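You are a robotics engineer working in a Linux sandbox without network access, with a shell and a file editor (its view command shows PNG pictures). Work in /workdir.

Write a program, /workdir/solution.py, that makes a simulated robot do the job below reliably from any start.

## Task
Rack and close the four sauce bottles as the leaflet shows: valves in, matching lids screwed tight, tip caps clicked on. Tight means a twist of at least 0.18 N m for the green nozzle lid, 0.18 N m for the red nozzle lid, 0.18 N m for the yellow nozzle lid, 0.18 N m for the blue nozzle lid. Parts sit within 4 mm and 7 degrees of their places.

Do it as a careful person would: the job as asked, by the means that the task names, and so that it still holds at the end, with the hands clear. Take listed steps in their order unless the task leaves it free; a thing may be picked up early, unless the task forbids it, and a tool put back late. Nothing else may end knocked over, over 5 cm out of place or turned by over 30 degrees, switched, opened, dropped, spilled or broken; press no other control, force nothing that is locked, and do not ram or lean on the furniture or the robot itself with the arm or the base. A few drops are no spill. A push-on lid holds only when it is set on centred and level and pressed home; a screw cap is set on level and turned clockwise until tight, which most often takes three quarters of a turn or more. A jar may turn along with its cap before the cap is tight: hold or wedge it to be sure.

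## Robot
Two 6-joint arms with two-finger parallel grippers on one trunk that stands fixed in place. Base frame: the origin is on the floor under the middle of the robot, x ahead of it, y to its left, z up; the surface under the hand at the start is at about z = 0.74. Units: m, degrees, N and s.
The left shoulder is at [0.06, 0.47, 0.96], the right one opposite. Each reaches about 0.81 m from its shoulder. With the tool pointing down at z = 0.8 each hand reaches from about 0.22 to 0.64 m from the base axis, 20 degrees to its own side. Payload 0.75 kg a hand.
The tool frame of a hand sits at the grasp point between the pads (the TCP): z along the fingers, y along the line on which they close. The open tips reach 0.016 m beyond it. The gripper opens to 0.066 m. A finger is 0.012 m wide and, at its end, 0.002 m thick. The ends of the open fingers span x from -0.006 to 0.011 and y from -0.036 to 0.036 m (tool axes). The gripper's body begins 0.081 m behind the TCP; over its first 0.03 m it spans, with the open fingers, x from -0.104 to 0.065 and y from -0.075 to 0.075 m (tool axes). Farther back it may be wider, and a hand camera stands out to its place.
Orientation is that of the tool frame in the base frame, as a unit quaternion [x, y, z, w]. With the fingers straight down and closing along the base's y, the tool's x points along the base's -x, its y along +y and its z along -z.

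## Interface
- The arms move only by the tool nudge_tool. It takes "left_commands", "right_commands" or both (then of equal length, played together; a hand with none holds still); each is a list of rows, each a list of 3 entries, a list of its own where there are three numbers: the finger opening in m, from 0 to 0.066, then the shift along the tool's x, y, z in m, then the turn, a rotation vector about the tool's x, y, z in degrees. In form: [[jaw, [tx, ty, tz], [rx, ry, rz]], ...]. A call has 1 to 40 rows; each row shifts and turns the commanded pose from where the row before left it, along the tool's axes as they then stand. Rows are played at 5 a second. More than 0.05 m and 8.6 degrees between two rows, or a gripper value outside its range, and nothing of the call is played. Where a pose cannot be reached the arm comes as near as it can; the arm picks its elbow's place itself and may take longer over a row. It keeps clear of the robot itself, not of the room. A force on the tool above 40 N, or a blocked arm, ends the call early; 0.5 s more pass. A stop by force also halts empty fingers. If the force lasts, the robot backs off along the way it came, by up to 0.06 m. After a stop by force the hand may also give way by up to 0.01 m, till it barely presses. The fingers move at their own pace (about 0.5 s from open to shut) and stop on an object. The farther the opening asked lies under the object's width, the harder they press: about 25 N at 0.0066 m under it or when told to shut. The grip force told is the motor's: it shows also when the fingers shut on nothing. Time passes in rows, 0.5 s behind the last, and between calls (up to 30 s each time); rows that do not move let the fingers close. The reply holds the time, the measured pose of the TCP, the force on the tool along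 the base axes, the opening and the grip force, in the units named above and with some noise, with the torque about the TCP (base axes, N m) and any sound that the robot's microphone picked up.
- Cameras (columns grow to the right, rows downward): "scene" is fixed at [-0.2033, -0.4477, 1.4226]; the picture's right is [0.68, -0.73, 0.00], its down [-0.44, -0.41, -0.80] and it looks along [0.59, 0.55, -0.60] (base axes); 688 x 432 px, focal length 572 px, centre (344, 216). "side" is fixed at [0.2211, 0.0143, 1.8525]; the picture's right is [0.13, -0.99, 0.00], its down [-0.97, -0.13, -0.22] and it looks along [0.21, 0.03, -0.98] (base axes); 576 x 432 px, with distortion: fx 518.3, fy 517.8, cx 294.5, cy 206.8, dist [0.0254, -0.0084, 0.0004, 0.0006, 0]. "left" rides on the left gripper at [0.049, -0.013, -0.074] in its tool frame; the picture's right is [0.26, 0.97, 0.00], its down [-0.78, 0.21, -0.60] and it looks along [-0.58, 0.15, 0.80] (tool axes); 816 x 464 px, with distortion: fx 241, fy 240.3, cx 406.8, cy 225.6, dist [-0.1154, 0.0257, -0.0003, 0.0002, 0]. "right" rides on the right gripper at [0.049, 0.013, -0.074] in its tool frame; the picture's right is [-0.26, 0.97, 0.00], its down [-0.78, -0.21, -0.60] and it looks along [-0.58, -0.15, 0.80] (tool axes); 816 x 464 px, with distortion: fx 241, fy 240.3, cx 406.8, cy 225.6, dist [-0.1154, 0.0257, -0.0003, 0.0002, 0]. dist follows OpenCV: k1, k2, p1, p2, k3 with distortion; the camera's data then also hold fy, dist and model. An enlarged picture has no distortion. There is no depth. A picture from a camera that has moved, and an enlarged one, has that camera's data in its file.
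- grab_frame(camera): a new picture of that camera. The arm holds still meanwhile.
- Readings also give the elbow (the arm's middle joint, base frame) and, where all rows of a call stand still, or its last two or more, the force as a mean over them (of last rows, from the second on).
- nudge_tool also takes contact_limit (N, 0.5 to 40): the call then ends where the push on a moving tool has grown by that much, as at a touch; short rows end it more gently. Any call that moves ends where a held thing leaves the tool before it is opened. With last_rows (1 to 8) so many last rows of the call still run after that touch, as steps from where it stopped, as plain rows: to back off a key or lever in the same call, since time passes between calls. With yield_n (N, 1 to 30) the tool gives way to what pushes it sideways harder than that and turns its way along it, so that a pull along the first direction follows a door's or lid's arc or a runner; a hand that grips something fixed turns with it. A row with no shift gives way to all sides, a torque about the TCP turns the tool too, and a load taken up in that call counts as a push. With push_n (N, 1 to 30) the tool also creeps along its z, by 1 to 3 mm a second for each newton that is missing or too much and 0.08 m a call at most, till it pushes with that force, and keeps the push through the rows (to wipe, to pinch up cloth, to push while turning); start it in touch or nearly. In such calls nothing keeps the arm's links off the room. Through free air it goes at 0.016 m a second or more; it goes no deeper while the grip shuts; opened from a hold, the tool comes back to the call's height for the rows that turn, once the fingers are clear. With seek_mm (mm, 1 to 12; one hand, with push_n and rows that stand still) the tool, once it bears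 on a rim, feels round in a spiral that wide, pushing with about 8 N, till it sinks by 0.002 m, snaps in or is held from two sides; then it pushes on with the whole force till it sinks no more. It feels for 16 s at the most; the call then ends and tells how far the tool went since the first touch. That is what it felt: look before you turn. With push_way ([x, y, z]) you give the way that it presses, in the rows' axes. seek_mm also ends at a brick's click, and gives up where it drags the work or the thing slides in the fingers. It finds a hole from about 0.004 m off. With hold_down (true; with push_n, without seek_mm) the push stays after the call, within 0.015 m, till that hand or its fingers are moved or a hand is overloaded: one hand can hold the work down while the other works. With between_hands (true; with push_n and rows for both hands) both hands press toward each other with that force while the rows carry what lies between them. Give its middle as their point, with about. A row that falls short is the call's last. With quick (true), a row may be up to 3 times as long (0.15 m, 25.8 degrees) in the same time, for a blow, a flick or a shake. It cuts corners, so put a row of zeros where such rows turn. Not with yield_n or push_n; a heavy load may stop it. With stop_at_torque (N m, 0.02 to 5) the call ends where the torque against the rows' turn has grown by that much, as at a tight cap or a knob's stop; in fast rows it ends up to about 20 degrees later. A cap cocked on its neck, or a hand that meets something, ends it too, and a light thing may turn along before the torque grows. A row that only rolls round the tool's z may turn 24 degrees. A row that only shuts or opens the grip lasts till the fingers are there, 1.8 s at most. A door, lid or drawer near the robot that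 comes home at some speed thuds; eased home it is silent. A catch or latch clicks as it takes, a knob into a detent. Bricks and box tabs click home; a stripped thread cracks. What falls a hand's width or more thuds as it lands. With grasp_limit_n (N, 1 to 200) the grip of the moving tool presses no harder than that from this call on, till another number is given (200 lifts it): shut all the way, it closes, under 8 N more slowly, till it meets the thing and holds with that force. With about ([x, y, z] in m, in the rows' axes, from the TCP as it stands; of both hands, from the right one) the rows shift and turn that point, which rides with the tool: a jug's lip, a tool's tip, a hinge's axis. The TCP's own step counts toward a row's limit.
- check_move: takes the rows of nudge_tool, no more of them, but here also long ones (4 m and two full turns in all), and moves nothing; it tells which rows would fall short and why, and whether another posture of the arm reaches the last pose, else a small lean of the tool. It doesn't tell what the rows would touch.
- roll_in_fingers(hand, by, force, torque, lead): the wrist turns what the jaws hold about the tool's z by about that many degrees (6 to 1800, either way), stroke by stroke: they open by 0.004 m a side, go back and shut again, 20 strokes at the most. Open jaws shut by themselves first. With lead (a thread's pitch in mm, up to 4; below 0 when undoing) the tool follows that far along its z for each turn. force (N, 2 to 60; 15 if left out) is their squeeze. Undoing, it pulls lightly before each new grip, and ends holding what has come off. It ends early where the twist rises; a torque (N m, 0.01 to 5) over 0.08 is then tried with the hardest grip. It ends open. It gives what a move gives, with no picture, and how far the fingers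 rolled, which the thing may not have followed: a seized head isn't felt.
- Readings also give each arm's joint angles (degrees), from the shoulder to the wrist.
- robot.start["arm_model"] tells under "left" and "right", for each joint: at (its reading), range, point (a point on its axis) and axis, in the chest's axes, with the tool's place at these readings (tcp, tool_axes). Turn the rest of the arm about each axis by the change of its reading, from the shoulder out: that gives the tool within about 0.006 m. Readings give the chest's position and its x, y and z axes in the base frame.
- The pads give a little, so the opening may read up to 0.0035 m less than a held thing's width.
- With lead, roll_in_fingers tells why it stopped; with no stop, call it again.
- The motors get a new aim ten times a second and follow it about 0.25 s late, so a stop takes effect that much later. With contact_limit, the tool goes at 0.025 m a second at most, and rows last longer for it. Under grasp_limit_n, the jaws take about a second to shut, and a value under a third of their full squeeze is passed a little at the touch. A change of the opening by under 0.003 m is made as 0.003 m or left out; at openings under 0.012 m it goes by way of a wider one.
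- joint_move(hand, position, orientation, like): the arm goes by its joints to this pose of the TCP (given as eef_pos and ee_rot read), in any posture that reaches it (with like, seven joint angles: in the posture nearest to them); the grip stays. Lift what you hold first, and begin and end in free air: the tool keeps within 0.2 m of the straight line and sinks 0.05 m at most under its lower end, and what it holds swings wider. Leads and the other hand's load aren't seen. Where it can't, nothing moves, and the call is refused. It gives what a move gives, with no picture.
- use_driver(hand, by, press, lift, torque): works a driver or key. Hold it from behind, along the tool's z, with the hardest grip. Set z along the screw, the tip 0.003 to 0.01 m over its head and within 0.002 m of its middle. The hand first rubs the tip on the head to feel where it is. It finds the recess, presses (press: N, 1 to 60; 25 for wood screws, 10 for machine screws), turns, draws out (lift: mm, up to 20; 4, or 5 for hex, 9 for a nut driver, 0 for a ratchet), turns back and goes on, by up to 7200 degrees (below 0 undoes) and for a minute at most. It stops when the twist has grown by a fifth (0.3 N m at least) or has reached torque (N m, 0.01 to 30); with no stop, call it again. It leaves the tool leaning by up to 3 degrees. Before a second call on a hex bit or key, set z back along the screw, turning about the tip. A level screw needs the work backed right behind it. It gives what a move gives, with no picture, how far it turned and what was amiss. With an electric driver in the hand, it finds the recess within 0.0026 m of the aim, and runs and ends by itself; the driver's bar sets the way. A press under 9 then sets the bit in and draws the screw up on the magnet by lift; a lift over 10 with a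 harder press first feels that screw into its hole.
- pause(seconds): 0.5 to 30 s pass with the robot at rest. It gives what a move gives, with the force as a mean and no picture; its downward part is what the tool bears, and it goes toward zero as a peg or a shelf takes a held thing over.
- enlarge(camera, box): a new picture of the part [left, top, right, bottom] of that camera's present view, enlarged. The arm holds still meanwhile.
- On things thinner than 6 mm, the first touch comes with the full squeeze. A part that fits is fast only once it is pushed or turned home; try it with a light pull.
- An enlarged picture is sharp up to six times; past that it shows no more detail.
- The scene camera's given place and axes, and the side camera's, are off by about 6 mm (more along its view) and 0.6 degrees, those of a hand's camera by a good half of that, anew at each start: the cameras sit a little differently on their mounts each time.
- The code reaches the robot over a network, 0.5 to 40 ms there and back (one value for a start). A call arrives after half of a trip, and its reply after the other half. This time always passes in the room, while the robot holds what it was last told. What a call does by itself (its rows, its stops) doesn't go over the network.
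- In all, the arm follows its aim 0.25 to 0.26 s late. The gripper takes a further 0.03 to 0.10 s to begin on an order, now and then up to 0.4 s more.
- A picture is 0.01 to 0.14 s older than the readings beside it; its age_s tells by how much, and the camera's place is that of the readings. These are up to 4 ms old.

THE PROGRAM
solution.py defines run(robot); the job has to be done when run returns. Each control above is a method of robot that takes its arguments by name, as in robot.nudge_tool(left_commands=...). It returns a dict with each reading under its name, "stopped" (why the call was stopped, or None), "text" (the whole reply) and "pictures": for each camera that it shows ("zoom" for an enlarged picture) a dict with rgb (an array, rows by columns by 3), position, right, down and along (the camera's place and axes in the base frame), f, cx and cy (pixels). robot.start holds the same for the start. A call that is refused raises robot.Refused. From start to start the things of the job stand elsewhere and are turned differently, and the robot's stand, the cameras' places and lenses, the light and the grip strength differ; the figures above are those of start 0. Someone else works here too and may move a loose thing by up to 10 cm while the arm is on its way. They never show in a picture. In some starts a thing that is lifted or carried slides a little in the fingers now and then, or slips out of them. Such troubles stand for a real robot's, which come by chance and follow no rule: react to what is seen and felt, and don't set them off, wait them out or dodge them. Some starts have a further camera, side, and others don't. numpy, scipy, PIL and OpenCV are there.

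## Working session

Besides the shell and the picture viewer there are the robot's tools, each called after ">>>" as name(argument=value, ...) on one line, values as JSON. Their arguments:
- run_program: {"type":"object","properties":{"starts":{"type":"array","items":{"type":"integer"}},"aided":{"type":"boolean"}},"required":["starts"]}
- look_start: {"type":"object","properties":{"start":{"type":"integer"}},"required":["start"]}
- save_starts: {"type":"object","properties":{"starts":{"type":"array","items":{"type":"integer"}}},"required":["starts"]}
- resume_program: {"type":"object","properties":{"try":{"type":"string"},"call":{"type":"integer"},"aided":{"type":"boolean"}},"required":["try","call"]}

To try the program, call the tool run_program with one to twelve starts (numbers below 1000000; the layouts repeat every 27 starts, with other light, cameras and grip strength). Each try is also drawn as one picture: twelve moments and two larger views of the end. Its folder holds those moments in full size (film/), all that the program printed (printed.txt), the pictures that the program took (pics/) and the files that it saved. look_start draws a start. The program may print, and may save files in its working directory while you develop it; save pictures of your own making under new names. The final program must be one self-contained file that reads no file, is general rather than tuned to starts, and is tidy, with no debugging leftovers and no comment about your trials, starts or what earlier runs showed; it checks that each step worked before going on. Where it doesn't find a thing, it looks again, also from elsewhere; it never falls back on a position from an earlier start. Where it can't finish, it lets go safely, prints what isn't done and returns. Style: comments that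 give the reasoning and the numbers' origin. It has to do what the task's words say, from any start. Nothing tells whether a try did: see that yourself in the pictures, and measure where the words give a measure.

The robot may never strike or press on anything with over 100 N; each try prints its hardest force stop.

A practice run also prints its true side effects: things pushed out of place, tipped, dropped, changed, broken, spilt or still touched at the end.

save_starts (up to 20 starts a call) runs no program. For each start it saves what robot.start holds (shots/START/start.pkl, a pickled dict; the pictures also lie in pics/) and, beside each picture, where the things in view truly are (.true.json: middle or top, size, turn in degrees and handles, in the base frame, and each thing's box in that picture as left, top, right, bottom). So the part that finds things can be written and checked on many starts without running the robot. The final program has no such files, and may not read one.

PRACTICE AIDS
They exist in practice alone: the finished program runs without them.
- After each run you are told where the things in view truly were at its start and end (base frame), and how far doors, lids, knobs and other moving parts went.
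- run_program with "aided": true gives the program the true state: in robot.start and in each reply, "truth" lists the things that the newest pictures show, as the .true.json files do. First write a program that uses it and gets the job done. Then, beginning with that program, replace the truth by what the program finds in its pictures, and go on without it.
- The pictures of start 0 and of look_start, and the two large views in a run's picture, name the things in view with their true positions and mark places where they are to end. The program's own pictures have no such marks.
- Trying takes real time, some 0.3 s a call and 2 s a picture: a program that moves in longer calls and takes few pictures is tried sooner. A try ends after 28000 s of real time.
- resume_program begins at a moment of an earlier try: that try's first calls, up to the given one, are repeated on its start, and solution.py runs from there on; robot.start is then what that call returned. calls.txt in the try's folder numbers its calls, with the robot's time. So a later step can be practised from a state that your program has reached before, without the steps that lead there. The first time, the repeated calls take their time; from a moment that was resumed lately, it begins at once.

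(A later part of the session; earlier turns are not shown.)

```bash
cd /workdir && cat src/c_vision.py src/d_arm.py
```

```text
# --------------------------------------------------------------------- vision

COLOURS = ("green", "red", "yellow", "blue")
# Middle and half width of each colour's hue in degrees, after grey balance.
HUES = {"green": (130, 35), "red": (357, 13), "yellow": (45, 10), "blue": (226, 18), "orange": (25, 10)}


class View:
    """A picture, its lens, and where its camera is believed to be (eye)."""

    def __init__(self, picture, eye=None, gains=None):
        self.rgb = np.asarray(picture["rgb"])[:, :, :3].astype(np.float32)
        self.size = np.array(self.rgb.shape[1::-1])
        self.focal = np.array([picture["f"], picture.get("fy", picture["f"])], float)
        # The given centre counts from the picture's corner, arrays from the first pixel's middle.
        self.centre = np.array([picture["cx"], picture["cy"]], float) - 0.5
        self.dist = np.array(picture["dist"], float) if picture.get("dist") is not None else np.zeros(5)
        self.told = pose(picture["position"], Rotation.from_matrix(np.column_stack(
            [picture["right"], picture["down"], picture["along"]])).as_matrix())
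        self.eye = self.told if eye is None else eye
        self.gains = np.ones(3, np.float32) if gains is None else gains
        self.smooth = cv2.GaussianBlur(self.rgb, (0, 0), 0.8)
        self.blockers = []

    def pixels(self, local):
        """Pixels of points in the camera's frame; far outside the picture for those behind it."""
        xy = local[:, :2] / np.maximum(local[:, 2:], 1e-3)
        r2 = (xy ** 2).sum(1, keepdims=True)
        k1, k2, p1, p2, k3 = self.dist
        x, y, r = xy[:, :1], xy[:, 1:], np.minimum(r2, 6.0)
        bent = xy * (1 + r * (k1 + r * (k2 + r * k3))) + (r2 < 6) * np.hstack(
            [2 * p1 * x * y + p2 * (r + 2 * x * x), p1 * (r + 2 * y * y) + 2 * p2 * x * y])
        return np.where(local[:, 2:] > 1e-3, bent * self.focal + self.centre, -1e5)

    def project(self, points):
        return self.pixels(carry(inv(self.eye), np.atleast_2d(points)))

    def rays(self, uv):
        """Unit lines of sight through pixels, in the camera's frame."""
        lens = np.array([[self.focal[0], 0, self.centre[0]], [0, self.focal[1], self.centre[1]], [0, 0, 1]])
        xy = cv2.undistortPointsIter(np.array(uv, float).reshape(-1, 1, 2), lens, self.dist, None, None,
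                                     (cv2.TERM_CRITERIA_COUNT, 30, 0))[:, 0]
        return unit(np.c_[xy, np.ones(len(xy))])

    def at_height(self, uv, z):
        rays = self.rays(uv) @ self.eye[:3, :3].T
        return self.eye[:3, 3] + rays * (z - self.eye[2, 3]) / np.minimum(rays[:, 2:], -1e-3)

    def inside(self, uv, border=3):
        return ((uv > border) & (uv < self.size - 1 - border)).all(1)

    def sample(self, image, uv):
        grid = uv.astype(np.float32).reshape(len(uv), -1, 2)
        return cv2.remap(image, grid[..., 0], grid[..., 1], cv2.INTER_LINEAR, borderMode=cv2.BORDER_REPLICATE)

    def balance(self, points):
        """Set the gains that make the bare table, seen at most of these points, grey."""
        uv = self.project(points)
        uv = uv[self.inside(uv)]
        if len(uv) > 30:
            seen = self.sample(self.smooth, uv)[:, 0]
            bright = seen[seen.sum(1) >= np.percentile(seen.sum(1), 45)] + 1
            tint = np.median(bright / bright.mean(1, keepdims=True), axis=0)
            self.gains = (1 / tint).astype(np.float32)

    def hsv(self):
        return cv2.cvtColor(self.smooth * self.gains / 255, cv2.COLOR_RGB2HSV)

    def mask(self, colour):
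        """1 where the picture has that colour, else 0."""
        middle, width = HUES[colour]
        hue, saturation, value = cv2.split(self.hsv)
        off = (hue - middle + 180) % 360 - 180
        # Where bright light clips the red, orange looks yellow and yellow looks greenish.
        beyond = 25 * (self.smooth[..., 0] > 245) if colour in ("orange", "yellow") else 0
        return ((-width < off) & (off < width + beyond) & (saturation > 0.33)
                & (saturation * value > 0.05)).astype(np.float32)


def in_sight(view, points, blockers, margin):
    """Which points lie in the picture, behind none of the blockers ((shape, pose), grown by margin)."""
    eye = view.eye[:3, 3]
    seen = view.inside(view.project(points))
    rays = unit(points - eye)
    for shape, at in blockers:
        middle = (shape.corners.min(0) + shape.corners.max(0)) / 2
        radius = np.linalg.norm(shape.corners - middle, axis=1).max() + abs(margin)
        near = seen & (np.linalg.norm(np.cross(rays, carry(at, middle) - eye), axis=1) < radius)
        if near.any():
            back = inv(at)
            seen[near] = ~shape.hides(carry(back, eye), carry(back, points[near]), margin)
    return seen


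def visible_edges(view, frame, bodies, blockers, spacing):
    """Edge points and tangents of bodies ((shape, pose) in frame) that the view can show."""
    placed = [(shape, frame @ at) for shape, at in bodies]
    found = []
    for index, (shape, at) in enumerate(placed):
        local = carry(inv(at), view.eye[:3, 3])
        distance = max(0.05, np.linalg.norm(local - shape.corners.mean(0)))
        step = spacing * min(distance, 0.25 * distance + 0.75 * abs(local[2]) + 0.03) / view.focal[0]
        points, tangents = shape.edges(local, max(step, 0.25 * MM))
        points, tangents = carry(at, points), tangents @ at[:3, :3].T
        keep = in_sight(view, points, placed[:index] + placed[index + 1:], -0.3 * MM)
        keep[keep] = in_sight(view, points[keep], list(blockers) + view.blockers, 0.8 * MM)
        found.append((points[keep], tangents[keep]))
    points, tangents = join(found)
    return carry(inv(frame), points), tangents @ frame[:3, :3]


def edge_normals(view, frame, points, tangents):
    uv = view.project(carry(frame, points))
    along = unit(view.project(carry(frame, points + 1e-4 * tangents)) - uv)
    return uv, along, along[:, ::-1] * [1, -1]


def edge_candidates(view, uv, along, across, reach):
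    """Offsets and strengths of the colour edges within reach pixels across each point."""
    offsets = np.arange(-reach - 2, reach + 3.0)
    line = uv[:, None] + offsets[None, :, None] * across[:, None]
    colour = sum(view.sample(view.smooth, line + k * along[:, None]) for k in (-1.5, 0, 1.5)) / 3
    # The square root evens out the contrast of bright and of dim pictures.
    slope = np.linalg.norm(colour[:, 2:] - colour[:, :-2], axis=2) / np.sqrt(colour.mean(2)[:, 1:-1] + 30)
    left, middle, right = slope[:, :-2], slope[:, 1:-1], slope[:, 2:]
    peak = (middle >= left) & (middle > right)
    where = offsets[2:-2] + 0.5 * (left - right) / np.minimum(left - 2 * middle + right, -1e-6) * peak
    noise = max(0.12, 1.5 * np.median(slope))
    return where, peak * np.clip((middle - noise) / (middle + 3 * noise), 0, 1)


class Fit:
    """A fitted pose, the share of the edge points that were met, and their number. The picture
    alone would pull it further by the step that solves: information @ step = pull."""

    def __init__(self, frame, share=0.0, count=0, information=None, pull=None):
        self.frame, self.share, self.count, self.information, self.pull = frame, share, count, information, pull


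def refine(view, frame, bodies, spread, blockers=(), reach=6, prior=None):
    """Fit the pose of a rigid group of bodies to the picture's edges. spread: how far it
    may lie from the prior pose, along and about its own axes (m, radians)."""
    prior = frame if prior is None else prior
    stiffness = np.diag(1 / np.square(spread))
    fit = Fit(frame)
    for width in (reach / 2, max(reach / 4, 1), 1.0):
        points, tangents = visible_edges(view, frame, bodies, blockers, 3)
        if len(points) < 12:
            return Fit(frame)
        keep = np.linspace(0, len(points) - 1, min(len(points), 900)).astype(int)
        points, tangents = points[keep], tangents[keep]
        uv, along, across = edge_normals(view, frame, points, tangents)
        where, strength = edge_candidates(view, uv, along, across, int(2 * width + 2))

        def shift(at):
            return ((view.project(carry(at, points)) - uv) * across).sum(1)

        slopes = np.column_stack([shift(frame @ twist(1e-5 * axis)) / 1e-5 for axis in np.eye(6)])
        for sigma in np.linspace(width, max(0.6, width / 2), 6):
            # Each point is drawn to its candidates by their strength and nearness, or to none.
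            gaps = where - shift(frame)[:, None]
            pull = strength * np.exp(-0.5 * (gaps / sigma) ** 2)
            total = pull.sum(1) + 1e-9
            # Neighbouring points share their errors, so about 60 count as independent.
            weight = total / (total + 0.1) / sigma ** 2 * min(1, 60 / len(points)) * 4
            normal = slopes.T @ (weight[:, None] * slopes) + stiffness
            force = slopes.T @ (weight * (pull * gaps).sum(1) / total) - stiffness @ untwist(inv(prior) @ frame)
            frame = frame @ twist(np.linalg.solve(normal, force))
        met = ((np.abs(where - shift(frame)[:, None]) < 1.3) & (strength > 0.1)).any(1)
        fit = Fit(frame, met.mean(), int(met.sum()), normal - stiffness, stiffness @ untwist(inv(prior) @ frame))
    return fit


def search(view, frame, bodies, blockers, reach, depth=0.0, colour=None):
    """The pose, shifted by up to reach across the line of sight and depth along it,
    at which the bodies' edges best meet edges of the same direction (and colour)."""
    points, tangents = visible_edges(view, frame, bodies, blockers, 6)
    if len(points) < 10:
        return frame
    keep = np.linspace(0, len(points) - 1, min(len(points), 160)).astype(int)
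    across = edge_normals(view, frame, points[keep], tangents[keep])[2]
    points = carry(frame, points[keep])
    sight = points.mean(0) - view.eye[:3, 3]
    distance = np.linalg.norm(sight)
    grain = max(1.0, reach * view.focal[0] / distance / 14)
    side = unit(np.cross(sight, view.eye[:3, 1]))
    step = grain * distance / view.focal[0]
    deeper = 2 * step * distance / np.ptp(points, axis=0).max()
    grid = np.arange(-int(reach / step), int(reach / step) + 1) * step
    depths = np.arange(-int(depth / deeper + 0.5), int(depth / deeper + 0.5) + 1) * deeper
    moves = np.array(list(itertools.product(grid, grid, depths))) @ [side, np.cross(unit(sight), side), unit(sight)]
    uv = view.project((points[None] + moves[:, None]).reshape(-1, 3))
    uv = (uv.reshape(len(moves), -1, 2) + 0.5) / grain - 0.5

    def shrunk(image):
        return cv2.resize(image, None, fx=1 / grain, fy=1 / grain, interpolation=cv2.INTER_AREA)

    xx, xy, yy = (view.sample(t, uv) for t in edge_tensor(shrunk(view.smooth)))
    u, v = across.T
    energy = np.maximum(xx * u * u + 2 * xy * u * v + yy * v * v, 0)
    clear = np.maximum(np.sqrt(energy) - np.sqrt(np.maximum(xx + yy - energy, 0)), 0)
    clear = clear / (clear + 0.6)
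    if colour:
        clear *= 0.3 + 0.7 * view.sample(cv2.dilate(shrunk(view.mask(colour)), np.ones((3, 3))), uv)
    score = np.where(((uv > 0) & (uv < view.size / grain - 1)).all(2), clear, 0.15).mean(1)
    score -= 0.03 * (np.linalg.norm(moves, axis=1) / max(reach, depth)) ** 2
    return pose(moves[score.argmax()]) @ frame


def edge_tensor(image):
    """Products of the colour slopes along the columns and rows, summed over the colours."""
    image = cv2.sqrt(image + 30)
    gx, gy = cv2.Sobel(image, -1, 1, 0, scale=0.25), cv2.Sobel(image, -1, 0, 1, scale=0.25)
    return [cv2.transform(product, np.ones((1, 3))) for product in (gx * gx, gx * gy, gy * gy)]


def blobs(view, colour, least=4):
    """Middle (pixels) and area of each patch of that colour; lettering on labels is closed over."""
    mask = cv2.morphologyEx(view.mask(colour).astype(np.uint8), cv2.MORPH_CLOSE, np.ones((3, 3)))
    found = []
    for contour in cv2.findContours(mask, cv2.RETR_EXTERNAL, cv2.CHAIN_APPROX_NONE)[0]:
        moments = cv2.moments(cv2.convexHull(contour))
        if moments["m00"] >= least:
            found.append((moments["m10"] / moments["m00"], moments["m01"] / moments["m00"], moments["m00"]))
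    return np.array(found).reshape(-1, 3)


# ----------------------------------------------------------------------- arms

HANDS = ("left", "right")
OPEN = 0.066
# Degrees by which each joint's aim must lead it before it slides, backward and forward, and
# what each N m of the arm's weight adds to that; measured by stepping the joints to and fro.
SLACK = np.radians([[-0.17, -0.32, 0, -0.2, -0.05, -0.18], [0.17, 0.1, 0.25, 0.25, 0.3, 0.18]])
SLACK_PER_NM = np.radians([[0, -0.22, -0.28, 0, -0.5, 0], [0, -0.055, -0.1, 0, -0.4, 0]])
# N m per radian by which a joint's motor answers a lead of its aim.
STIFFNESS = np.array([70, 265, 227, 30, 100, 9])
# A joint nearer than this to its goal is left alone: about 0.3 mm at the fingers.
CLOSE_ENOUGH = np.radians([0.04, 0.04, 0.05, 0.1, 0.08, 0.15])


class Trouble(Exception):
    """A step did not work; the text says what was seen."""


class Chain:
    """One arm's kinematics, from the joint axes that the robot tells at the start."""

    def __init__(self, model, chest):
        self.real = [k for k, axis in enumerate(model["axis"]) if any(axis)]
        self.home = np.radians(model["at"])[self.real]
        self.limits = np.radians(model["range"])[self.real]
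        self.axes = unit(np.array(model["axis"], float)[self.real])
        self.points = np.array(model["point"])[self.real] + chest
        self.tool = pose(np.add(model["tcp"], chest), Rotation.from_matrix(np.array(model["tool_axes"]).T).as_matrix())
        self.shoulder = self.points[1]

    def links(self, joints):
        """The tool's pose and each joint's point and axis at these joint angles."""
        moved, points, axes = np.eye(4), [], []
        for point, axis, angle in zip(self.points, self.axes, joints - self.home):
            points.append(moved[:3, :3] @ point + moved[:3, 3])
            axes.append(moved[:3, :3] @ axis)
            axes_turn = turn(axis * angle)
            moved = moved @ pose(point - axes_turn @ point, axes_turn)
        return moved @ self.tool, np.array(points), np.array(axes)

    def jacobian(self, joints):
        tool, points, axes = self.links(joints)
        return tool, np.hstack([np.cross(axes, tool[:3, 3] - points), axes]).T

    def solve(self, goal, joints):
        """Joint angles near the given ones that reach the goal, and the distance left."""
        joints = np.array(joints, float)
        for _ in range(40):
            tool, slopes = self.jacobian(joints)
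            miss = np.r_[goal[:3, 3] - tool[:3, 3], turn_vector(goal[:3, :3] @ tool[:3, :3].T)]
            if np.abs(miss).max() < 1e-5:
                break
            step = np.linalg.solve(slopes.T @ slopes + 1e-5 * np.eye(6), slopes.T @ miss)
            joints = np.clip(joints + step * min(1, 0.4 / np.abs(step).max()), *self.limits.T)
        return joints, np.abs(miss).max()

    def weight(self, joints):
        """Torque of the arm's own weight on each joint, for three masses of about 0.8 kg."""
        tool, points, axes = self.links(joints)
        masses = np.array([(points[1] + points[2]) / 2, (points[2] + points[4]) / 2, (points[4] + tool[:3, 3]) / 2])
        levers = np.cross(masses[None] - points[:, None], -8 * UP)
        return np.einsum("jmk,jk,jm->j", levers, axes, np.arange(6)[:, None] < [2, 3, 6])


def between(a, b, share):
    return pose(a[:3, 3] + share * (b[:3, 3] - a[:3, 3]),
                turn(share * turn_vector(b[:3, :3] @ a[:3, :3].T)) @ a[:3, :3])


def apart(a, b):
    """Metres and degrees between two poses."""
    return np.linalg.norm(b[:3, 3] - a[:3, 3]), np.degrees(np.linalg.norm(turn_vector(b[:3, :3] @ a[:3, :3].T)))


def eased(rows):
    """Shares of a move that would take so many rows at full speed, starting and ending gently."""
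    count = int(np.ceil(rows + 1.5))
    speeds = np.minimum(np.minimum(np.arange(count) + 1, np.arange(count)[::-1] + 0.5) / 2.2, 1)
    while speeds.sum() / speeds.max() < rows:
        speeds = np.insert(speeds, speeds.argmax(), speeds.max())
    return np.cumsum(speeds) / speeds.sum()


def spaced(corners, step=0.035, degrees=7.0):
    """One pose for each row along straight legs through the corners."""
    poses = []
    for a, b in zip(corners, corners[1:]):
        length, angle = apart(a, b)
        poses += [between(a, b, share) for share in eased(max(length / step, angle / degrees))]
    return poses


class Arm:
    """An arm as it truly stands. Its readings are corrected by a fitted error model, and its
    aim leads each joint by the slack that friction leaves."""

    def __init__(self, robot, hand):
        self.robot, self.hand = robot, hand
        self.side = 1 if hand == "left" else -1
        self.chain = Chain(robot.start["arm_model"][hand], np.array(robot.start["chest position"]))
        # Joint offsets, sag of each joint per N m, and shift and turn of the arm's foot.
        self.error = np.zeros(18)
        self.bias = np.zeros(6)
        self.jaw, self.load, self.heard = OPEN, 0.0, ""
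        # The thing in the fingers, its pose in the tool's frame, and the place and heading it was taken at.
        self.held = self.in_hand = self.source = None
        self.read(robot.start)
        self.aim = self.joints.copy()
        self.picture = View(robot.start["pictures"][hand])
        self.told_mounts = [inv(self.chain.links(self.joints)[0]) @ self.picture.told]
        self.mount = self.told_mounts[0]

    def read(self, reply):
        told = pose(reply[self.hand + "_eef_pos"], Rotation.from_quat(reply[self.hand + "_ee_rot"]).as_matrix())
        # The pose is told more finely than the joint angles are.
        self.angles = list(reply[self.hand + "_joint angles"])
        self.joints = self.chain.solve(told, np.radians(self.angles)[self.chain.real])[0]
        self.width = reply[self.hand + "_width"]
        self.squeeze = reply[self.hand + "_gripper_force"]
        self.force = np.array(reply.get(self.hand + "_mean force", reply[self.hand + "_contact_force"]))
        self.moment = np.array(reply[self.hand + "_moment"])

    def foot(self, error):
        return pose(self.chain.shoulder) @ twist(error[12:]) @ pose(-self.chain.shoulder)

    def tool_at(self, joints, error=None, weight=None):
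        error = self.error if error is None else error
        weight = self.chain.weight(joints) if weight is None else weight
        return self.foot(error) @ self.chain.links(joints + error[:6] + error[6:12] * weight)[0]

    @property
    def tool(self):
        return self.tool_at(self.joints)

    def joints_for(self, goal, near):
        """The readings at which the tool truly stands at the goal."""
        offsets = self.error[:6] + self.error[6:12] * self.chain.weight(near)
        true, miss = self.chain.solve(inv(self.foot(self.error)) @ goal, near + offsets)
        if miss > 3 * MM:
            raise Trouble(f"the {self.hand} arm cannot reach {goal[:3, 3].round(3)}")
        return true - self.error[:6] - self.error[6:12] * self.chain.weight(true - offsets)

    def aims(self, poses, push=(0, 0, 0), torque=(0, 0, 0)):
        """Joint aims that lead the tool through the poses while it bears its load and
        exerts a force and a torque."""
        self.origin = last = self.joints
        aims = []
        for goal, push in zip(poses, np.broadcast_to(push, (len(poses), 3))):
            joints = self.joints_for(goal, last)
            slack = SLACK + SLACK_PER_NM * self.chain.weight(joints) + self.bias
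            way = np.sign(joints - last) * (np.abs(joints - last) > CLOSE_ENOUGH)
            # A joint that is to stand still is aimed at the middle of its slack.
            last = np.where(way, joints, last)
            wrench = np.r_[np.add(push, self.load * UP), torque]
            aims.append(last + slack.mean(0) + way * (slack[1] - slack[0]) / 2
                        + self.chain.jacobian(joints)[1].T @ wrench / STIFFNESS)
            self.way, self.goal = way, last
        return aims

    def learn(self):
        """After a move through free air, lead the joints that fell short by a little more."""
        moved = (np.abs(self.goal - self.origin) > np.radians(0.15)) & (self.way != 0)
        self.bias = 0.95 * self.bias + 0.2 * moved * np.clip(self.goal - self.joints, -0.01, 0.01)

    def rows(self, aims):
        """Rows of nudge_tool for these joint aims, split where one would be too long."""
        rows = []
        for aim in aims:
            a, b = self.chain.links(self.aim)[0], self.chain.links(aim)[0]
            length, angle = apart(a, b)
            count = int(max(length / 0.0495, angle / 8.5)) + 1
            for k in range(count):
                step = untwist(inv(between(a, b, k / count)) @ between(a, b, (k + 1) / count))
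                rows.append([float(self.jaw), step[:3].tolist(), np.degrees(step[3:]).tolist()])
            self.aim = aim
        return rows

    def anchor(self):
        """Tell the arm its aim outright: at the start and after a stop it is not known."""
        slack = SLACK + SLACK_PER_NM * self.chain.weight(self.joints)
        self.aim = self.joints + slack.mean(0) + self.chain.jacobian(self.joints)[1][2] * self.load / STIFFNESS
        goal = self.chain.links(self.aim)[0]
        self.read(self.robot.joint_move(hand=self.hand, position=goal[:3, 3].tolist(), like=self.angles,
                                        orientation=Rotation.from_matrix(goal[:3, :3]).as_quat().tolist()))

    def move(self, *corners, step=0.04, degrees=7.5):
        """Go through free air along straight legs."""
        play({self: self.aims(spaced([self.tool, *corners], step, degrees))})
        self.learn()

    def settle(self, goal, point=(0, 0, 0), across=0.7 * MM, upright=1.2 * MM):
        """Go to a near goal and correct until the point (tool axes) stands there."""
        for _ in range(5):
            miss = carry(self.tool, point) - carry(goal, point)
            if np.hypot(*miss[:2]) < across and abs(miss[2]) < upright and apart(self.tool, goal)[1] < 1:
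                break
            self.move(goal, step=0.015)

    def grip(self, jaw, **options):
        self.jaw = jaw
        play({self: []}, **options)

    def view(self, box=None):
        """A picture of the hand's camera, or of a box in it, placed by the arm's true pose."""
        if box is None:
            picture = self.robot.grab_frame(camera=self.hand)["pictures"][self.hand]
        else:
            picture = self.robot.enlarge(camera=self.hand, box=box)["pictures"]["zoom"]
        view = View(picture, gains=self.picture.gains)
        # The camera's told place is fresher and finer than the last move's readings.
        self.told_mounts.append(inv(self.chain.links(self.joints)[0]) @ view.told)
        first = self.told_mounts[0]
        usual = first @ twist(np.median([untwist(inv(first) @ m) for m in self.told_mounts], axis=0))
        self.joints = view.joints = self.chain.solve(view.told @ inv(usual), self.joints)[0]
        view.arm, view.width = self, self.width
        self.place_view(view)
        return view

    def place_view(self, view):
        tool = self.tool_at(view.joints)
        view.eye = tool @ self.mount
        view.blockers = [(block, tool @ pose((0, side * view.width / 2, 0))) for side, block in FINGERS]

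    def zoom(self, points):
        """An enlarged picture that holds these points with some room around them."""
        self.picture.eye = self.tool @ self.mount
        uv = np.clip(self.picture.project(points), 0, self.picture.size)
        size = self.picture.size
        # Past six times an enlarged picture shows no more detail.
        half = size / 2 * min(1, max(1 / 6, ((np.ptp(uv, axis=0) + 16) / size).max()))
        middle = np.clip((uv.min(0) + uv.max(0)) / 2, half, size - half)
        return self.view([int(v) for v in np.r_[middle - half, middle + half]])


def play(aims, still=1, **options):
    """Play joint aims on one arm or on both together. Each moving row shakes the arm a
    little, so still rows follow."""
    rows = {arm: arm.rows(path) for arm, path in aims.items()}
    count = max(len(r) for r in rows.values()) + still
    for arm, own in rows.items():
        own += [[float(arm.jaw), [0, 0, 0], [0, 0, 0]]] * (count - len(own))
    robot = next(iter(aims)).robot
    for first in range(0, count, 40):
        reply = robot.nudge_tool(**{arm.hand + "_commands": own[first:first + 40] for arm, own in rows.items()},
                                 **options)
        for arm in aims:
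            arm.read(reply)
            arm.heard += reply["text"]
        if reply["stopped"]:
            for arm in aims:
                arm.anchor()
            raise Trouble(f"a move was stopped: {reply['stopped']}")
```

```bash
cd /workdir && cat src/e_plan.py src/f_scene.py
```

```text
# ------------------------------------------------------------------- planning

# The room that the arms keep on their ways where they can: calibration leaves about 2 mm, and
# the soft joints stray by up to 10 mm in a fast move.
MARGIN = 0.016
# Upper arm, forearm, and wrist to TCP, from the arm's model.
UPPER_ARM, FOREARM, HAND = 0.3059, 0.3, 0.1997
# Balls (x, y, z, radius in mm, tool axes) that cover a shut finger and the gripper's body,
# after pictures of one hand taken from the side.
FINGER_BALLS = np.array([(1.5, 1.3, 14, 2.3), (6.5, 1.3, 14, 2.3), (-1, 3.5, 7, 3.5), (8, 3.5, 7, 3.5),
                         (-3, 6, -2, 5), (8, 6, -2, 5), (-6, 9, -13, 7), (9, 9, -13, 7),
                         (-10, 12, -27, 10), (9, 12, -27, 10), (-16, 17, -45, 14), (13, 17, -45, 14),
                         (-16, 18, -65, 15), (13, 18, -65, 15)]) * MM
BODY_BALLS = np.array([(x, y, -95, 17) for x in (-30, 14) for y in (-62, -31, 0, 31, 62)]
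                      + [(54, 14, -91, 18), (54, -14, -91, 18), (-62, 0, -122, 30), (-95, 0, -125, 34),
                         (-116, 0, -125, 30), (0, 0, -135, 42), (0, 0, -185, 42)]) * MM


def box(x0, x1, y0, y1, top):
    return Block([(x / MM, y / MM, z / MM) for x in (x0, x1) for y in (y0, y1) for z in (0.3, top)]), pose()


# The table, and the plank that carries the arms, as the fixed cameras show them.
FURNITURE = [box(-1, 2, -2, 2, TABLE), box(-1, 0.17, -2, 2, 0.835)]
# The other kit on the table, from the rack's middle: its low parts, its tall ones, its leaflet.
NEIGHBOURS = [box(-0.28, 0.4, 0.43, 1.2, 0.79), box(-0.28, 0.4, 0.52, 1.2, 0.88), box(0.11, 0.4, 0.485, 1.2, 1.0)]
# The table's front and right edges from the rack's middle.
EDGES = np.array([-0.28, -0.385])


def posture(arm, tools):
    """For many tool poses: elbow, wrist, and the metres to spare before the arm no longer takes
    them with ease. The wrist stays bent, since near straight its two rolls would have to spin."""
    shoulder, z = arm.chain.shoulder, tools[:, :3, 2]
    wrist = tools[:, :3, 3] - HAND * z
    span = wrist - shoulder
    length = np.linalg.norm(span, axis=1)
    outward = unit(span * [1, 1, 0])
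    rise = np.arcsin(span[:, 2] / length) + np.arccos(np.clip(
        (UPPER_ARM ** 2 + length ** 2 - FOREARM ** 2) / (2 * UPPER_ARM * length), -1, 1))
    elbow = shoulder + UPPER_ARM * (np.cos(rise)[:, None] * outward + np.sin(rise)[:, None] * UP)
    forearm = unit(wrist - elbow)
    hinge = unit(np.cross(forearm, z))
    cosines = [(forearm * z).sum(1), (hinge * np.cross(UP, outward)).sum(1), (hinge * tools[:, :3, 1]).sum(1)]
    bend, arm_roll, hand_roll = np.degrees(np.arccos(np.clip(cosines, -1, 1)))
    # The arm is straight at 0.606 m. A degree of the wrist's counts as a millimetre.
    spare = [0.602 - length, length - 0.24, np.hypot(span[:, 0], span[:, 1]) - 0.11,
             (bend - 18) * MM, (122 - bend) * MM, (105 - arm_roll) * MM, (165 - hand_roll) * MM]
    return elbow, wrist, np.min(spare, axis=0)


def arm_balls(arm, tools, jaw, held=None):
    """Middles (pose, ball, axis) and radii of the balls that cover an arm and what it holds."""
    own = [(FINGER_BALLS + [0, jaw / 2, 0, 0]) * [1, side, 1, 1] for side in (1, -1)] + [BODY_BALLS]
    if held is not None:
        thing, in_hand = held
        own.append(np.c_[carry(in_hand, thing.shape.skin), np.full(len(thing.shape.skin), 1 * MM)])
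    own = np.vstack(own)
    middles = own[:, :3] @ tools[:, :3, :3].transpose(0, 2, 1) + tools[:, None, :3, 3]
    elbow, wrist, _ = posture(arm, tools)
    shares = np.linspace(0, 1, 6)[:, None]
    forearm = wrist[:, None] + shares * (elbow - wrist)[:, None]
    return np.concatenate([middles, forearm], axis=1), np.r_[own[:, 3], np.full(len(shares), 0.04)]


def clearance(arm, tools, jaw, obstacles, held=None, other=None, spare=0.0):
    """For each tool pose, the least gap (up to 0.04 m) between the arm with what it holds and
    the obstacles or the other arm; -1 where the arm does not take the pose with ease."""
    tools = np.reshape(tools, (-1, 4, 4))
    easy = posture(arm, inv(arm.foot(arm.error)) @ tools)[2] > spare
    gaps = np.full(len(tools), -1.0)
    if not easy.any():
        return gaps
    middles, radii = arm_balls(arm, tools[easy], jaw, held)
    points, radii = middles.reshape(-1, 3), np.tile(radii, len(middles))
    least = np.full(len(points), 0.04)
    for shape, at in obstacles:
        corners = carry(at, shape.corners)
        near = np.flatnonzero(points[:, 2] - radii < corners[:, 2].max() + 0.04)
        near = near[np.maximum(corners.min(0) - points[near], points[near] - corners.max(0)).max(1) < radii[near] + 0.04]
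        if len(near):
            least[near] = np.minimum(least[near], shape.distance(carry(inv(at), points[near])) - radii[near])
    if other is not None:
        theirs, sizes = arm_balls(other, other.tool[None], other.jaw)
        near = np.flatnonzero((np.abs(points - theirs[0].mean(0)) < np.ptp(theirs[0], axis=0) + 0.15).all(1))
        if len(near):
            # The robot keeps some room between its arms by itself, so leave it 0.02 m more.
            least[near] = np.minimum(least[near], (cdist(points[near], theirs[0]) - sizes).min(1) - radii[near] - 0.02)
    gaps[easy] = least.reshape(len(middles), -1).min(1)
    return gaps


def blend(a, b, shares):
    """The poses at these shares of the straight leg from a to b."""
    poses = np.tile(np.eye(4), (len(shares), 1, 1))
    poses[:, :3, 3] = a[:3, 3] + np.outer(shares, b[:3, 3] - a[:3, 3])
    poses[:, :3, :3] = Rotation.from_rotvec(np.outer(shares, turn_vector(b[:3, :3] @ a[:3, :3].T))).as_matrix() @ a[:3, :3]
    return poses


def along(a, b):
    """Poses about 0.01 m apart on the leg from a to b; the hand's body is 0.15 m from its TCP."""
    length, angle = apart(a, b)
    return blend(a, b, np.linspace(0, 1, int((length + 0.15 * np.radians(angle)) / 0.01) + 2))


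def route(start, goal, gaps, edges=None):
    """Corners of a short path with room to spare by gaps(poses), or None. Given the table's
    edges it keeps low and within them, so that a thing which slips does not fall far."""
    ends, low = np.array([start, goal]), edges is not None
    end_gaps = gaps(ends)
    if end_gaps[1] < 0:
        return None

    def leg_gap(a, b):
        # An arm may leave from wherever it stands.
        poses = along(a, b)
        return np.where(np.linalg.norm(poses[:, :3, 3] - start[:3, 3], axis=1) < 0.006, 1, gaps(poses)).min()

    if leg_gap(start, goal) > min(MARGIN, np.abs(end_gaps).min() - 2 * MM) and (not low or apart(start, goal)[0] < 0.12):
        return [goal]
    # A lattice through the goal, and a column over the start; the tool turns as it gets on.
    cell = np.array([0.025, 0.025, 0.02])
    first = np.floor((ends[:, :3, 3].min(0) - (0.13, 0.1, 0) - goal[:3, 3]) / cell)
    last = np.ceil((ends[:, :3, 3].max(0) + (0.1, 0.1, 0.15) - goal[:3, 3]) / cell)
    steps = np.array([s for s in itertools.product(*map(np.arange, first, last + 1)) if any(s)])
    places = np.vstack([ends[:, :3, 3], start[:3, 3] + np.outer(np.arange(1, 8) * cell[2], UP), goal[:3, 3] + steps * cell])
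    from_ends = cdist(places * [1, 1, 0.3], ends[:, :3, 3] * [1, 1, 0.3]) + 1e-9
    nodes = blend(start, goal, from_ends[:, 0] / from_ends.sum(1))
    nodes[:, :3, 3] = places
    room = np.r_[np.abs(end_gaps).clip(3 * MM, 0.04), gaps(nodes[2:])]
    nodes, room = nodes[room >= 3 * MM], room[room >= 3 * MM]
    places = nodes[:, :3, 3]
    toll = 1 + (np.maximum(MARGIN + 4 * MM - room, 0) / 0.005) ** 2
    if low:
        toll += 15 * (places[:, 2] - places[:, 2].min()) + 40 * np.maximum(edges + 0.07 - places[:, :2], 0).max(1)
    pairs = KDTree(places).query_pairs(0.043, output_type="ndarray")
    costs = np.linalg.norm(places[pairs[:, 0]] - places[pairs[:, 1]], axis=1) * toll[pairs].sum(1)
    for _ in range(12):
        graph = csr_matrix((costs, pairs.T), shape=(len(nodes),) * 2)
        before = dijkstra(graph, directed=False, indices=1, return_predecessors=True)[1]
        if before[0] < 0:
            return None
        path = [0]
        while path[-1] != 1:
            path.append(before[path[-1]])
        # Straighten it: from each corner go to the farthest node that loses no room and no lowness.
        corners = [0]
        while corners[-1] < len(path) - 1:
            i = corners[-1]
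            for j in range(len(path) - 1, i, -1):
                part = path[i:j + 1]
                rise = np.linspace(*places[[path[i], path[j]], 2], len(part)) - places[part, 2]
                needed = max(min(MARGIN, room[part].min() - 2 * MM), 1 * MM) if j > i + 1 else 1 * MM
                if (not low or rise.max() < 0.025) and leg_gap(nodes[path[i]], nodes[path[j]]) >= needed:
                    corners.append(j)
                    break
            else:
                costs[(pairs == sorted(path[i:i + 2])).all(1)] = np.inf
                break
        else:
            return [nodes[path[k]] for k in corners[1:]]
    return None


# ------------------------------------------------------ finding and calibrating

# How far an arm's errors may go: joint offsets, sag per N m, shift and turn of its foot.
ARM_SPREAD = np.r_[np.radians([1, 1.5, 1.5, 3, 3, 3, 0.01, 0.2, 0.3, 0.7, 1, 0.01]), [6 * MM] * 3, np.radians([0.5] * 3)]
# What that error model leaves unexplained of a camera's place and aim.
EYE_SPREAD = np.r_[[0.5 * MM] * 3, np.radians([0.1] * 3)]
# Hue and saturation of the sauces through the bottles' walls: mint, red wine jus, mustard, aioli.
SAUCES = np.array([(92, 0.44), (2, 0.42), (40, 0.72), (40, 0.18)])
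# Points of the table that are mostly bare, for the grey balance.
BARE = np.array([(x, y, TABLE) for x in np.arange(0.25, 0.65, 0.015) for y in np.arange(-0.3, 0.4, 0.015)])


def lever(point, pivot):
    """How a shift and turn of the pivot shifts and turns the point."""
    out = np.eye(6)
    out[:3, 3:] = np.cross(np.eye(3), point - pivot).T
    return out


def spread_of(thing, across, upward, degrees):
    """How far a thing may be off along and about its own axes; a round one shows no yaw."""
    tilt = np.radians(degrees)
    return np.array([across, across, upward, tilt, tilt, 1e-4 if thing.round else tilt])


def racks_by_labels(view):
    """Poses of the rack at which at least three of its four labels are seen in their row."""
    spots = [blobs(view, colour, 12) for colour in COLOURS]
    spots = [view.at_height(s[:, :2], TABLE + BASE.height) if len(s) else np.full((1, 3), 9.0) for s in spots]
    found = []
    for i, j in itertools.combinations(range(4), 2):
        for a, b in itertools.product(spots[i], spots[j]):
            way = (a - b) / (SLOTS[i] - SLOTS[j])
            scale = np.linalg.norm(way)
            if 0.75 < scale < 1.35 and way[1] > 0.9 * scale:
                row = a + np.outer(SLOTS - SLOTS[i], way)
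                misses = np.array([np.linalg.norm(s - p, axis=1).min() for s, p in zip(spots, row)])
                if (misses < 0.012).sum() >= 3:
                    # A row that seems too long is nearer to the camera than the table was thought to be.
                    middle = view.eye[:3, 3] + (row.mean(0) - view.eye[:3, 3]) / scale
                    frame = level(*middle, np.arctan2(-way[0], way[1])) @ pose((-BASE.prints[0, :2].mean(), 0, -BASE.height))
                    found.append((np.minimum(misses, 0.012).sum(), frame))
    return [frame for _, frame in sorted(found, key=lambda entry: entry[0])]


def fit_thing(view, thing, blockers, reach, spread, frame=None):
    """Search for a thing within reach of its believed pose, then fit it to the edges."""
    frame = thing.frame if frame is None else frame
    colour = None if thing.kind == "bottle" else thing.colour
    found = search(view, frame, thing.bodies, blockers, reach, reach, colour) if reach else frame
    fit = refine(view, found, thing.bodies, spread, blockers, reach=8, prior=frame)
    return refine(view, fit.frame, thing.bodies, spread, blockers, reach=3, prior=frame)


def evidence(views, thing, blockers):
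    """The share of a thing's edges that the three views which see it best do show."""
    counts = [len(visible_edges(view, thing.frame, thing.bodies, blockers, 3)[0]) for view in views]
    fits = [fit_thing(views[k], thing, blockers, 3 * MM, spread_of(thing, 2 * MM, 2 * MM, 0.5)) for k in np.argsort(counts)[-3:]]
    return float(np.mean([fit.share for fit in fits if fit.count] or [0]))


def fit_mount(arm, views):
    """Where the camera sits on the hand, from the open fingers' outline. In the mean of
    several pictures the fingers stay sharp and all behind them is blurred."""
    view = copy.copy(views[0])
    view.smooth = np.mean([v.smooth for v in views], axis=0)
    view.eye, view.blockers = arm.told_mounts[0], []
    bodies, spread = BODIES["fingers"], [4 * MM] * 3 + [0.003] * 3
    found = search(view, pose(), bodies, (), 0.008, 0.014)
    fit = refine(view, refine(view, found, bodies, spread).frame, bodies, spread, reach=3, prior=found)
    if fit.share < 0.6:
        raise Trouble(f"the {arm.hand} camera does not show its fingers plainly")
    arm.mount = inv(fit.frame) @ view.eye


def adjust(arms, sightings):
    """Fit the arms' errors and the upright things' places and yaws to all sightings,
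    each a view, a thing, and its fit in that camera's frame."""
    things = list(dict.fromkeys(sighting[1] for sighting in sightings))
    views = list(dict.fromkeys(sighting[0] for sighting in sightings))
    first = 18 * len(arms)
    stiffness = np.r_[np.tile(ARM_SPREAD ** -2.0, len(arms)), np.full(3 * len(things), 1.0)]
    for doubt in (1e4, 100, 20, 12, 12):
        normal = np.diag(stiffness)
        force = -stiffness * np.r_[np.ravel([arm.error for arm in arms]), np.zeros(3 * len(things))]
        by_view = {}
        for view in views:
            arm = view.arm
            arm.place_view(view)
            _, points, hinges = arm.chain.links(view.joints + arm.error[:6])
            joints = np.hstack([np.cross(hinges, view.eye[:3, 3] - points), hinges]).T
            by_view[view] = np.hstack(
                [joints, joints * arm.chain.weight(view.joints), lever(view.eye[:3, 3], arm.chain.shoulder)])
        for view, thing, fit in sightings:
            at = view.eye @ fit.frame
            axes, eye = np.kron(np.eye(2), at[:3, :3]), lever(at[:3, 3], view.eye[:3, 3])
            information = axes @ fit.information @ axes.T
            soften = np.linalg.inv(np.eye(6) + information @ (eye * EYE_SPREAD ** 2) @ eye.T)
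            step = np.r_[thing.place - at[:3, 3], turn_vector(thing.frame[:3, :3] @ at[:3, :3].T)]
            step[5] *= not thing.round
            information, pull = soften @ information, soften @ (axes @ fit.pull - information @ step)
            # A sighting that disagrees with the rest counts for less.
            trust = 1 / (1 + pull @ np.linalg.solve(information + np.diag(np.repeat([1e4, 100], 3)), pull) / doubt)
            slopes = np.zeros((6, len(force)))
            own, its = 18 * arms.index(view.arm), first + 3 * things.index(thing)
            slopes[:, own:own + 18] = -eye @ by_view[view]
            slopes[[0, 1, 5], [its, its + 1, its + 2]] = 1, 1, not thing.round
            normal += trust * slopes.T @ information @ slopes
            force += trust * slopes.T @ pull
        step = np.linalg.solve(normal, force)
        for arm, change in zip(arms, step[:first].reshape(-1, 18)):
            arm.error = arm.error + change
        for thing, (x, y, yaw) in zip(things, step[first:].reshape(-1, 3)):
            thing.frame = pose(thing.place + (x, y, 0), turn(UP * yaw) @ thing.frame[:3, :3])
    for view in views:
        view.arm.place_view(view)


class Chart:
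    """A grid over the table on which several views vote for where a thing stands."""

    def __init__(self, views, middle, half, cell=2.5 * MM):
        self.views, self.cell = views, cell
        self.xs, self.ys = (np.arange(m - h, m + h, cell) for m, h in zip(middle, half))

    def layer(self, view, height, blockers):
        """The grid's pixels at that height over the table, and a weight for each: none where
        it is hidden, most where it is seen from near and from above."""
        points = np.stack(np.meshgrid(self.xs, self.ys, [TABLE + height], indexing="ij"), -1).reshape(-1, 3)
        uv = view.project(points)
        coarse = np.stack(np.meshgrid(*(np.arange(2.5, n, 6) for n in view.size)), -1)
        free = in_sight(view, view.at_height(coarse, TABLE + max(height - 0.01, 0)), view.blockers + blockers, 2 * MM)
        free = view.sample(free.reshape(coarse.shape[:2]).astype(np.float32), (uv.reshape(len(self.xs), -1, 2) - 2.5) / 6)
        weight = (view.eye[2, 3] - TABLE - height) ** 2 / ((points - view.eye[:3, 3]) ** 2).sum(1) ** 2 * view.inside(uv)
        return uv.reshape(len(self.xs), -1, 2), (weight.reshape(free.shape) * (free > 0.9)).astype(np.float32)

    def band(self, inner, outer):
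        """A kernel over the ring between two radii, and each of its cells' offsets."""
        offsets = np.mgrid[[slice(-int(outer / self.cell) - 1, int(outer / self.cell) + 2)] * 2] * self.cell
        radius = np.hypot(*offsets)
        kernel = np.clip(np.minimum(radius - inner, outer - radius) / self.cell + 0.5, 0, 1)
        return (kernel / kernel.sum()).astype(np.float32), offsets / (radius + 1e-9)

    def rings(self, height, radius, blockers):
        """How plainly a level circle at that height shows around each cell."""
        kernel, (u, v) = self.band(radius - 2.5 * MM, radius + 2.5 * MM)
        votes = weights = 0
        for view in self.views:
            uv, weight = self.layer(view, height, blockers)
            yy, xy, xx = edge_tensor(view.sample(view.smooth, uv))
            # An edge counts by the cosine of twice its angle with the circle, so clutter cancels.
            scale = weight / (xx + yy + 0.5)
            votes += (cv2.filter2D((xx - yy) * scale, -1, kernel * (u * u - v * v))
                      + cv2.filter2D(2 * xy * scale, -1, kernel * 2 * u * v))
            weights += cv2.filter2D(weight, -1, kernel)
        return votes / (weights + 3)

    def discs(self, colours, radius, blockers):
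        """For each colour, how well a low part of that radius and colour, with none
        of that colour around it, explains the pictures at each cell."""
        layers = [(view, *self.layer(view, 9 * MM, blockers)) for view in self.views]
        inside, around = self.band(-1, 0.75 * radius)[0], self.band(radius + 6 * MM, radius + 13 * MM)[0]
        weights = sum(weight for _, _, weight in layers)
        scores = {}
        for colour in colours:
            votes = sum(view.sample(view.mask(colour), uv) * weight for view, uv, weight in layers)
            share = [cv2.filter2D(votes, -1, k) / (cv2.filter2D(weights, -1, k) + 1.5) for k in (inside, around)]
            scores[colour] = share[0] - 1.5 * share[1]
        return scores

    def peaks(self, score, count, apart_by):
        """The highest peaks: score and place."""
        score, found = score.copy(), []
        for _ in range(count):
            i, j = np.unravel_index(score.argmax(), score.shape)
            found.append((float(score[i, j]), np.array([self.xs[i], self.ys[j], TABLE])))
            score[np.hypot(self.xs[:, None] - self.xs[i], self.ys - self.ys[j]) < apart_by] = -1
        return found


def find_plate(chart, blockers):
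    """Score and pose of the best row of four rings the size of the plate's holes."""
    rings = chart.rings(PLATE.height, PLATE.holes[0, 2], blockers)
    best = []
    for yaw in np.radians(np.arange(-30, 31, 1.5)):
        shifts = np.outer(SLOTS / chart.cell, [np.cos(yaw), -np.sin(yaw)])
        row = np.mean([cv2.warpAffine(rings, np.c_[np.eye(2), shift], rings.shape[::-1]) for shift in shifts], axis=0)
        score, place = chart.peaks(row, 1, 0)[0]
        best.append((score, level(*place, yaw)))
    return max(best, key=lambda entry: entry[0])


def find_leaflet(views, rack):
    """The pose behind the rack at which the card's outline is brighter inside than outside."""
    outline = join([line_edges(a, b, 0.04) for a, b in LEAFLET.lines])[0]
    middle = np.mean(CARD, axis=0) * MM
    best = np.array([0.15, 0, 0])
    for steps, count, band in (((0.011, 0.013, 0.04), 9, 0.07), ((0.003, 0.003, 0.012), 5, 0.025)):
        grid = best + np.array(list(itertools.product(range(-count, count + 1), repeat=3))) * steps
        points = np.vstack([middle + (outline - middle) * scale for scale in (1 - band, 1 + band)])
        turns = Rotation.from_rotvec(grid[:, 2:] * UP).as_matrix()
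        points = carry(rack.frame, (points @ turns.transpose(0, 2, 1) + (grid * [1, 1, 0])[:, None]).reshape(-1, 3))
        total = 0
        for view in views:
            uv = view.project(points)
            # The dilation wipes out the print; the black fingers and all else that is dark tell nothing.
            bright = np.log(cv2.dilate(view.smooth.min(2), np.ones((3, 3))) + 10)
            seen = view.sample(bright, uv.reshape(len(grid), -1, 2))
            valid = view.inside(uv).reshape(seen.shape) & (seen > np.percentile(bright, 98) - 1.1)
            inner, outer = np.split(seen, 2, axis=1)
            total += (np.clip(inner - outer, -0.2, 0.2) * np.logical_and(*np.split(valid, 2, axis=1))).sum(1)
        best = grid[total.argmax()]
    return rack.frame @ level(best[0], best[1], 0, best[2])


def sauce_misses(views, bottle, blockers):
    """How far the tint of a bottle's body is from that of each sauce."""
    seen = [np.zeros((1, 3))]
    for view in views:
        toward = np.arctan2(*(view.eye[:3, 3] - bottle.place)[1::-1])
        points = np.array([(0.028 * np.cos(toward + a), 0.028 * np.sin(toward + a), z)
                           for a in np.linspace(-0.9, 0.9, 7) for z in np.arange(0.015, 0.085, 0.01)]) + bottle.place
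        uv = view.project(points)[in_sight(view, points, view.blockers + blockers, 2 * MM)]
        if len(uv):
            seen.append(view.sample(view.hsv, uv)[:, 0])
    hue, saturation, _ = np.vstack(seen).T
    tint = saturation * np.exp(1j * np.radians(hue))
    return np.abs(np.median(tint.real) + 1j * np.median(tint.imag) - SAUCES[:, 1] * np.exp(1j * np.radians(SAUCES[:, 0])))
```

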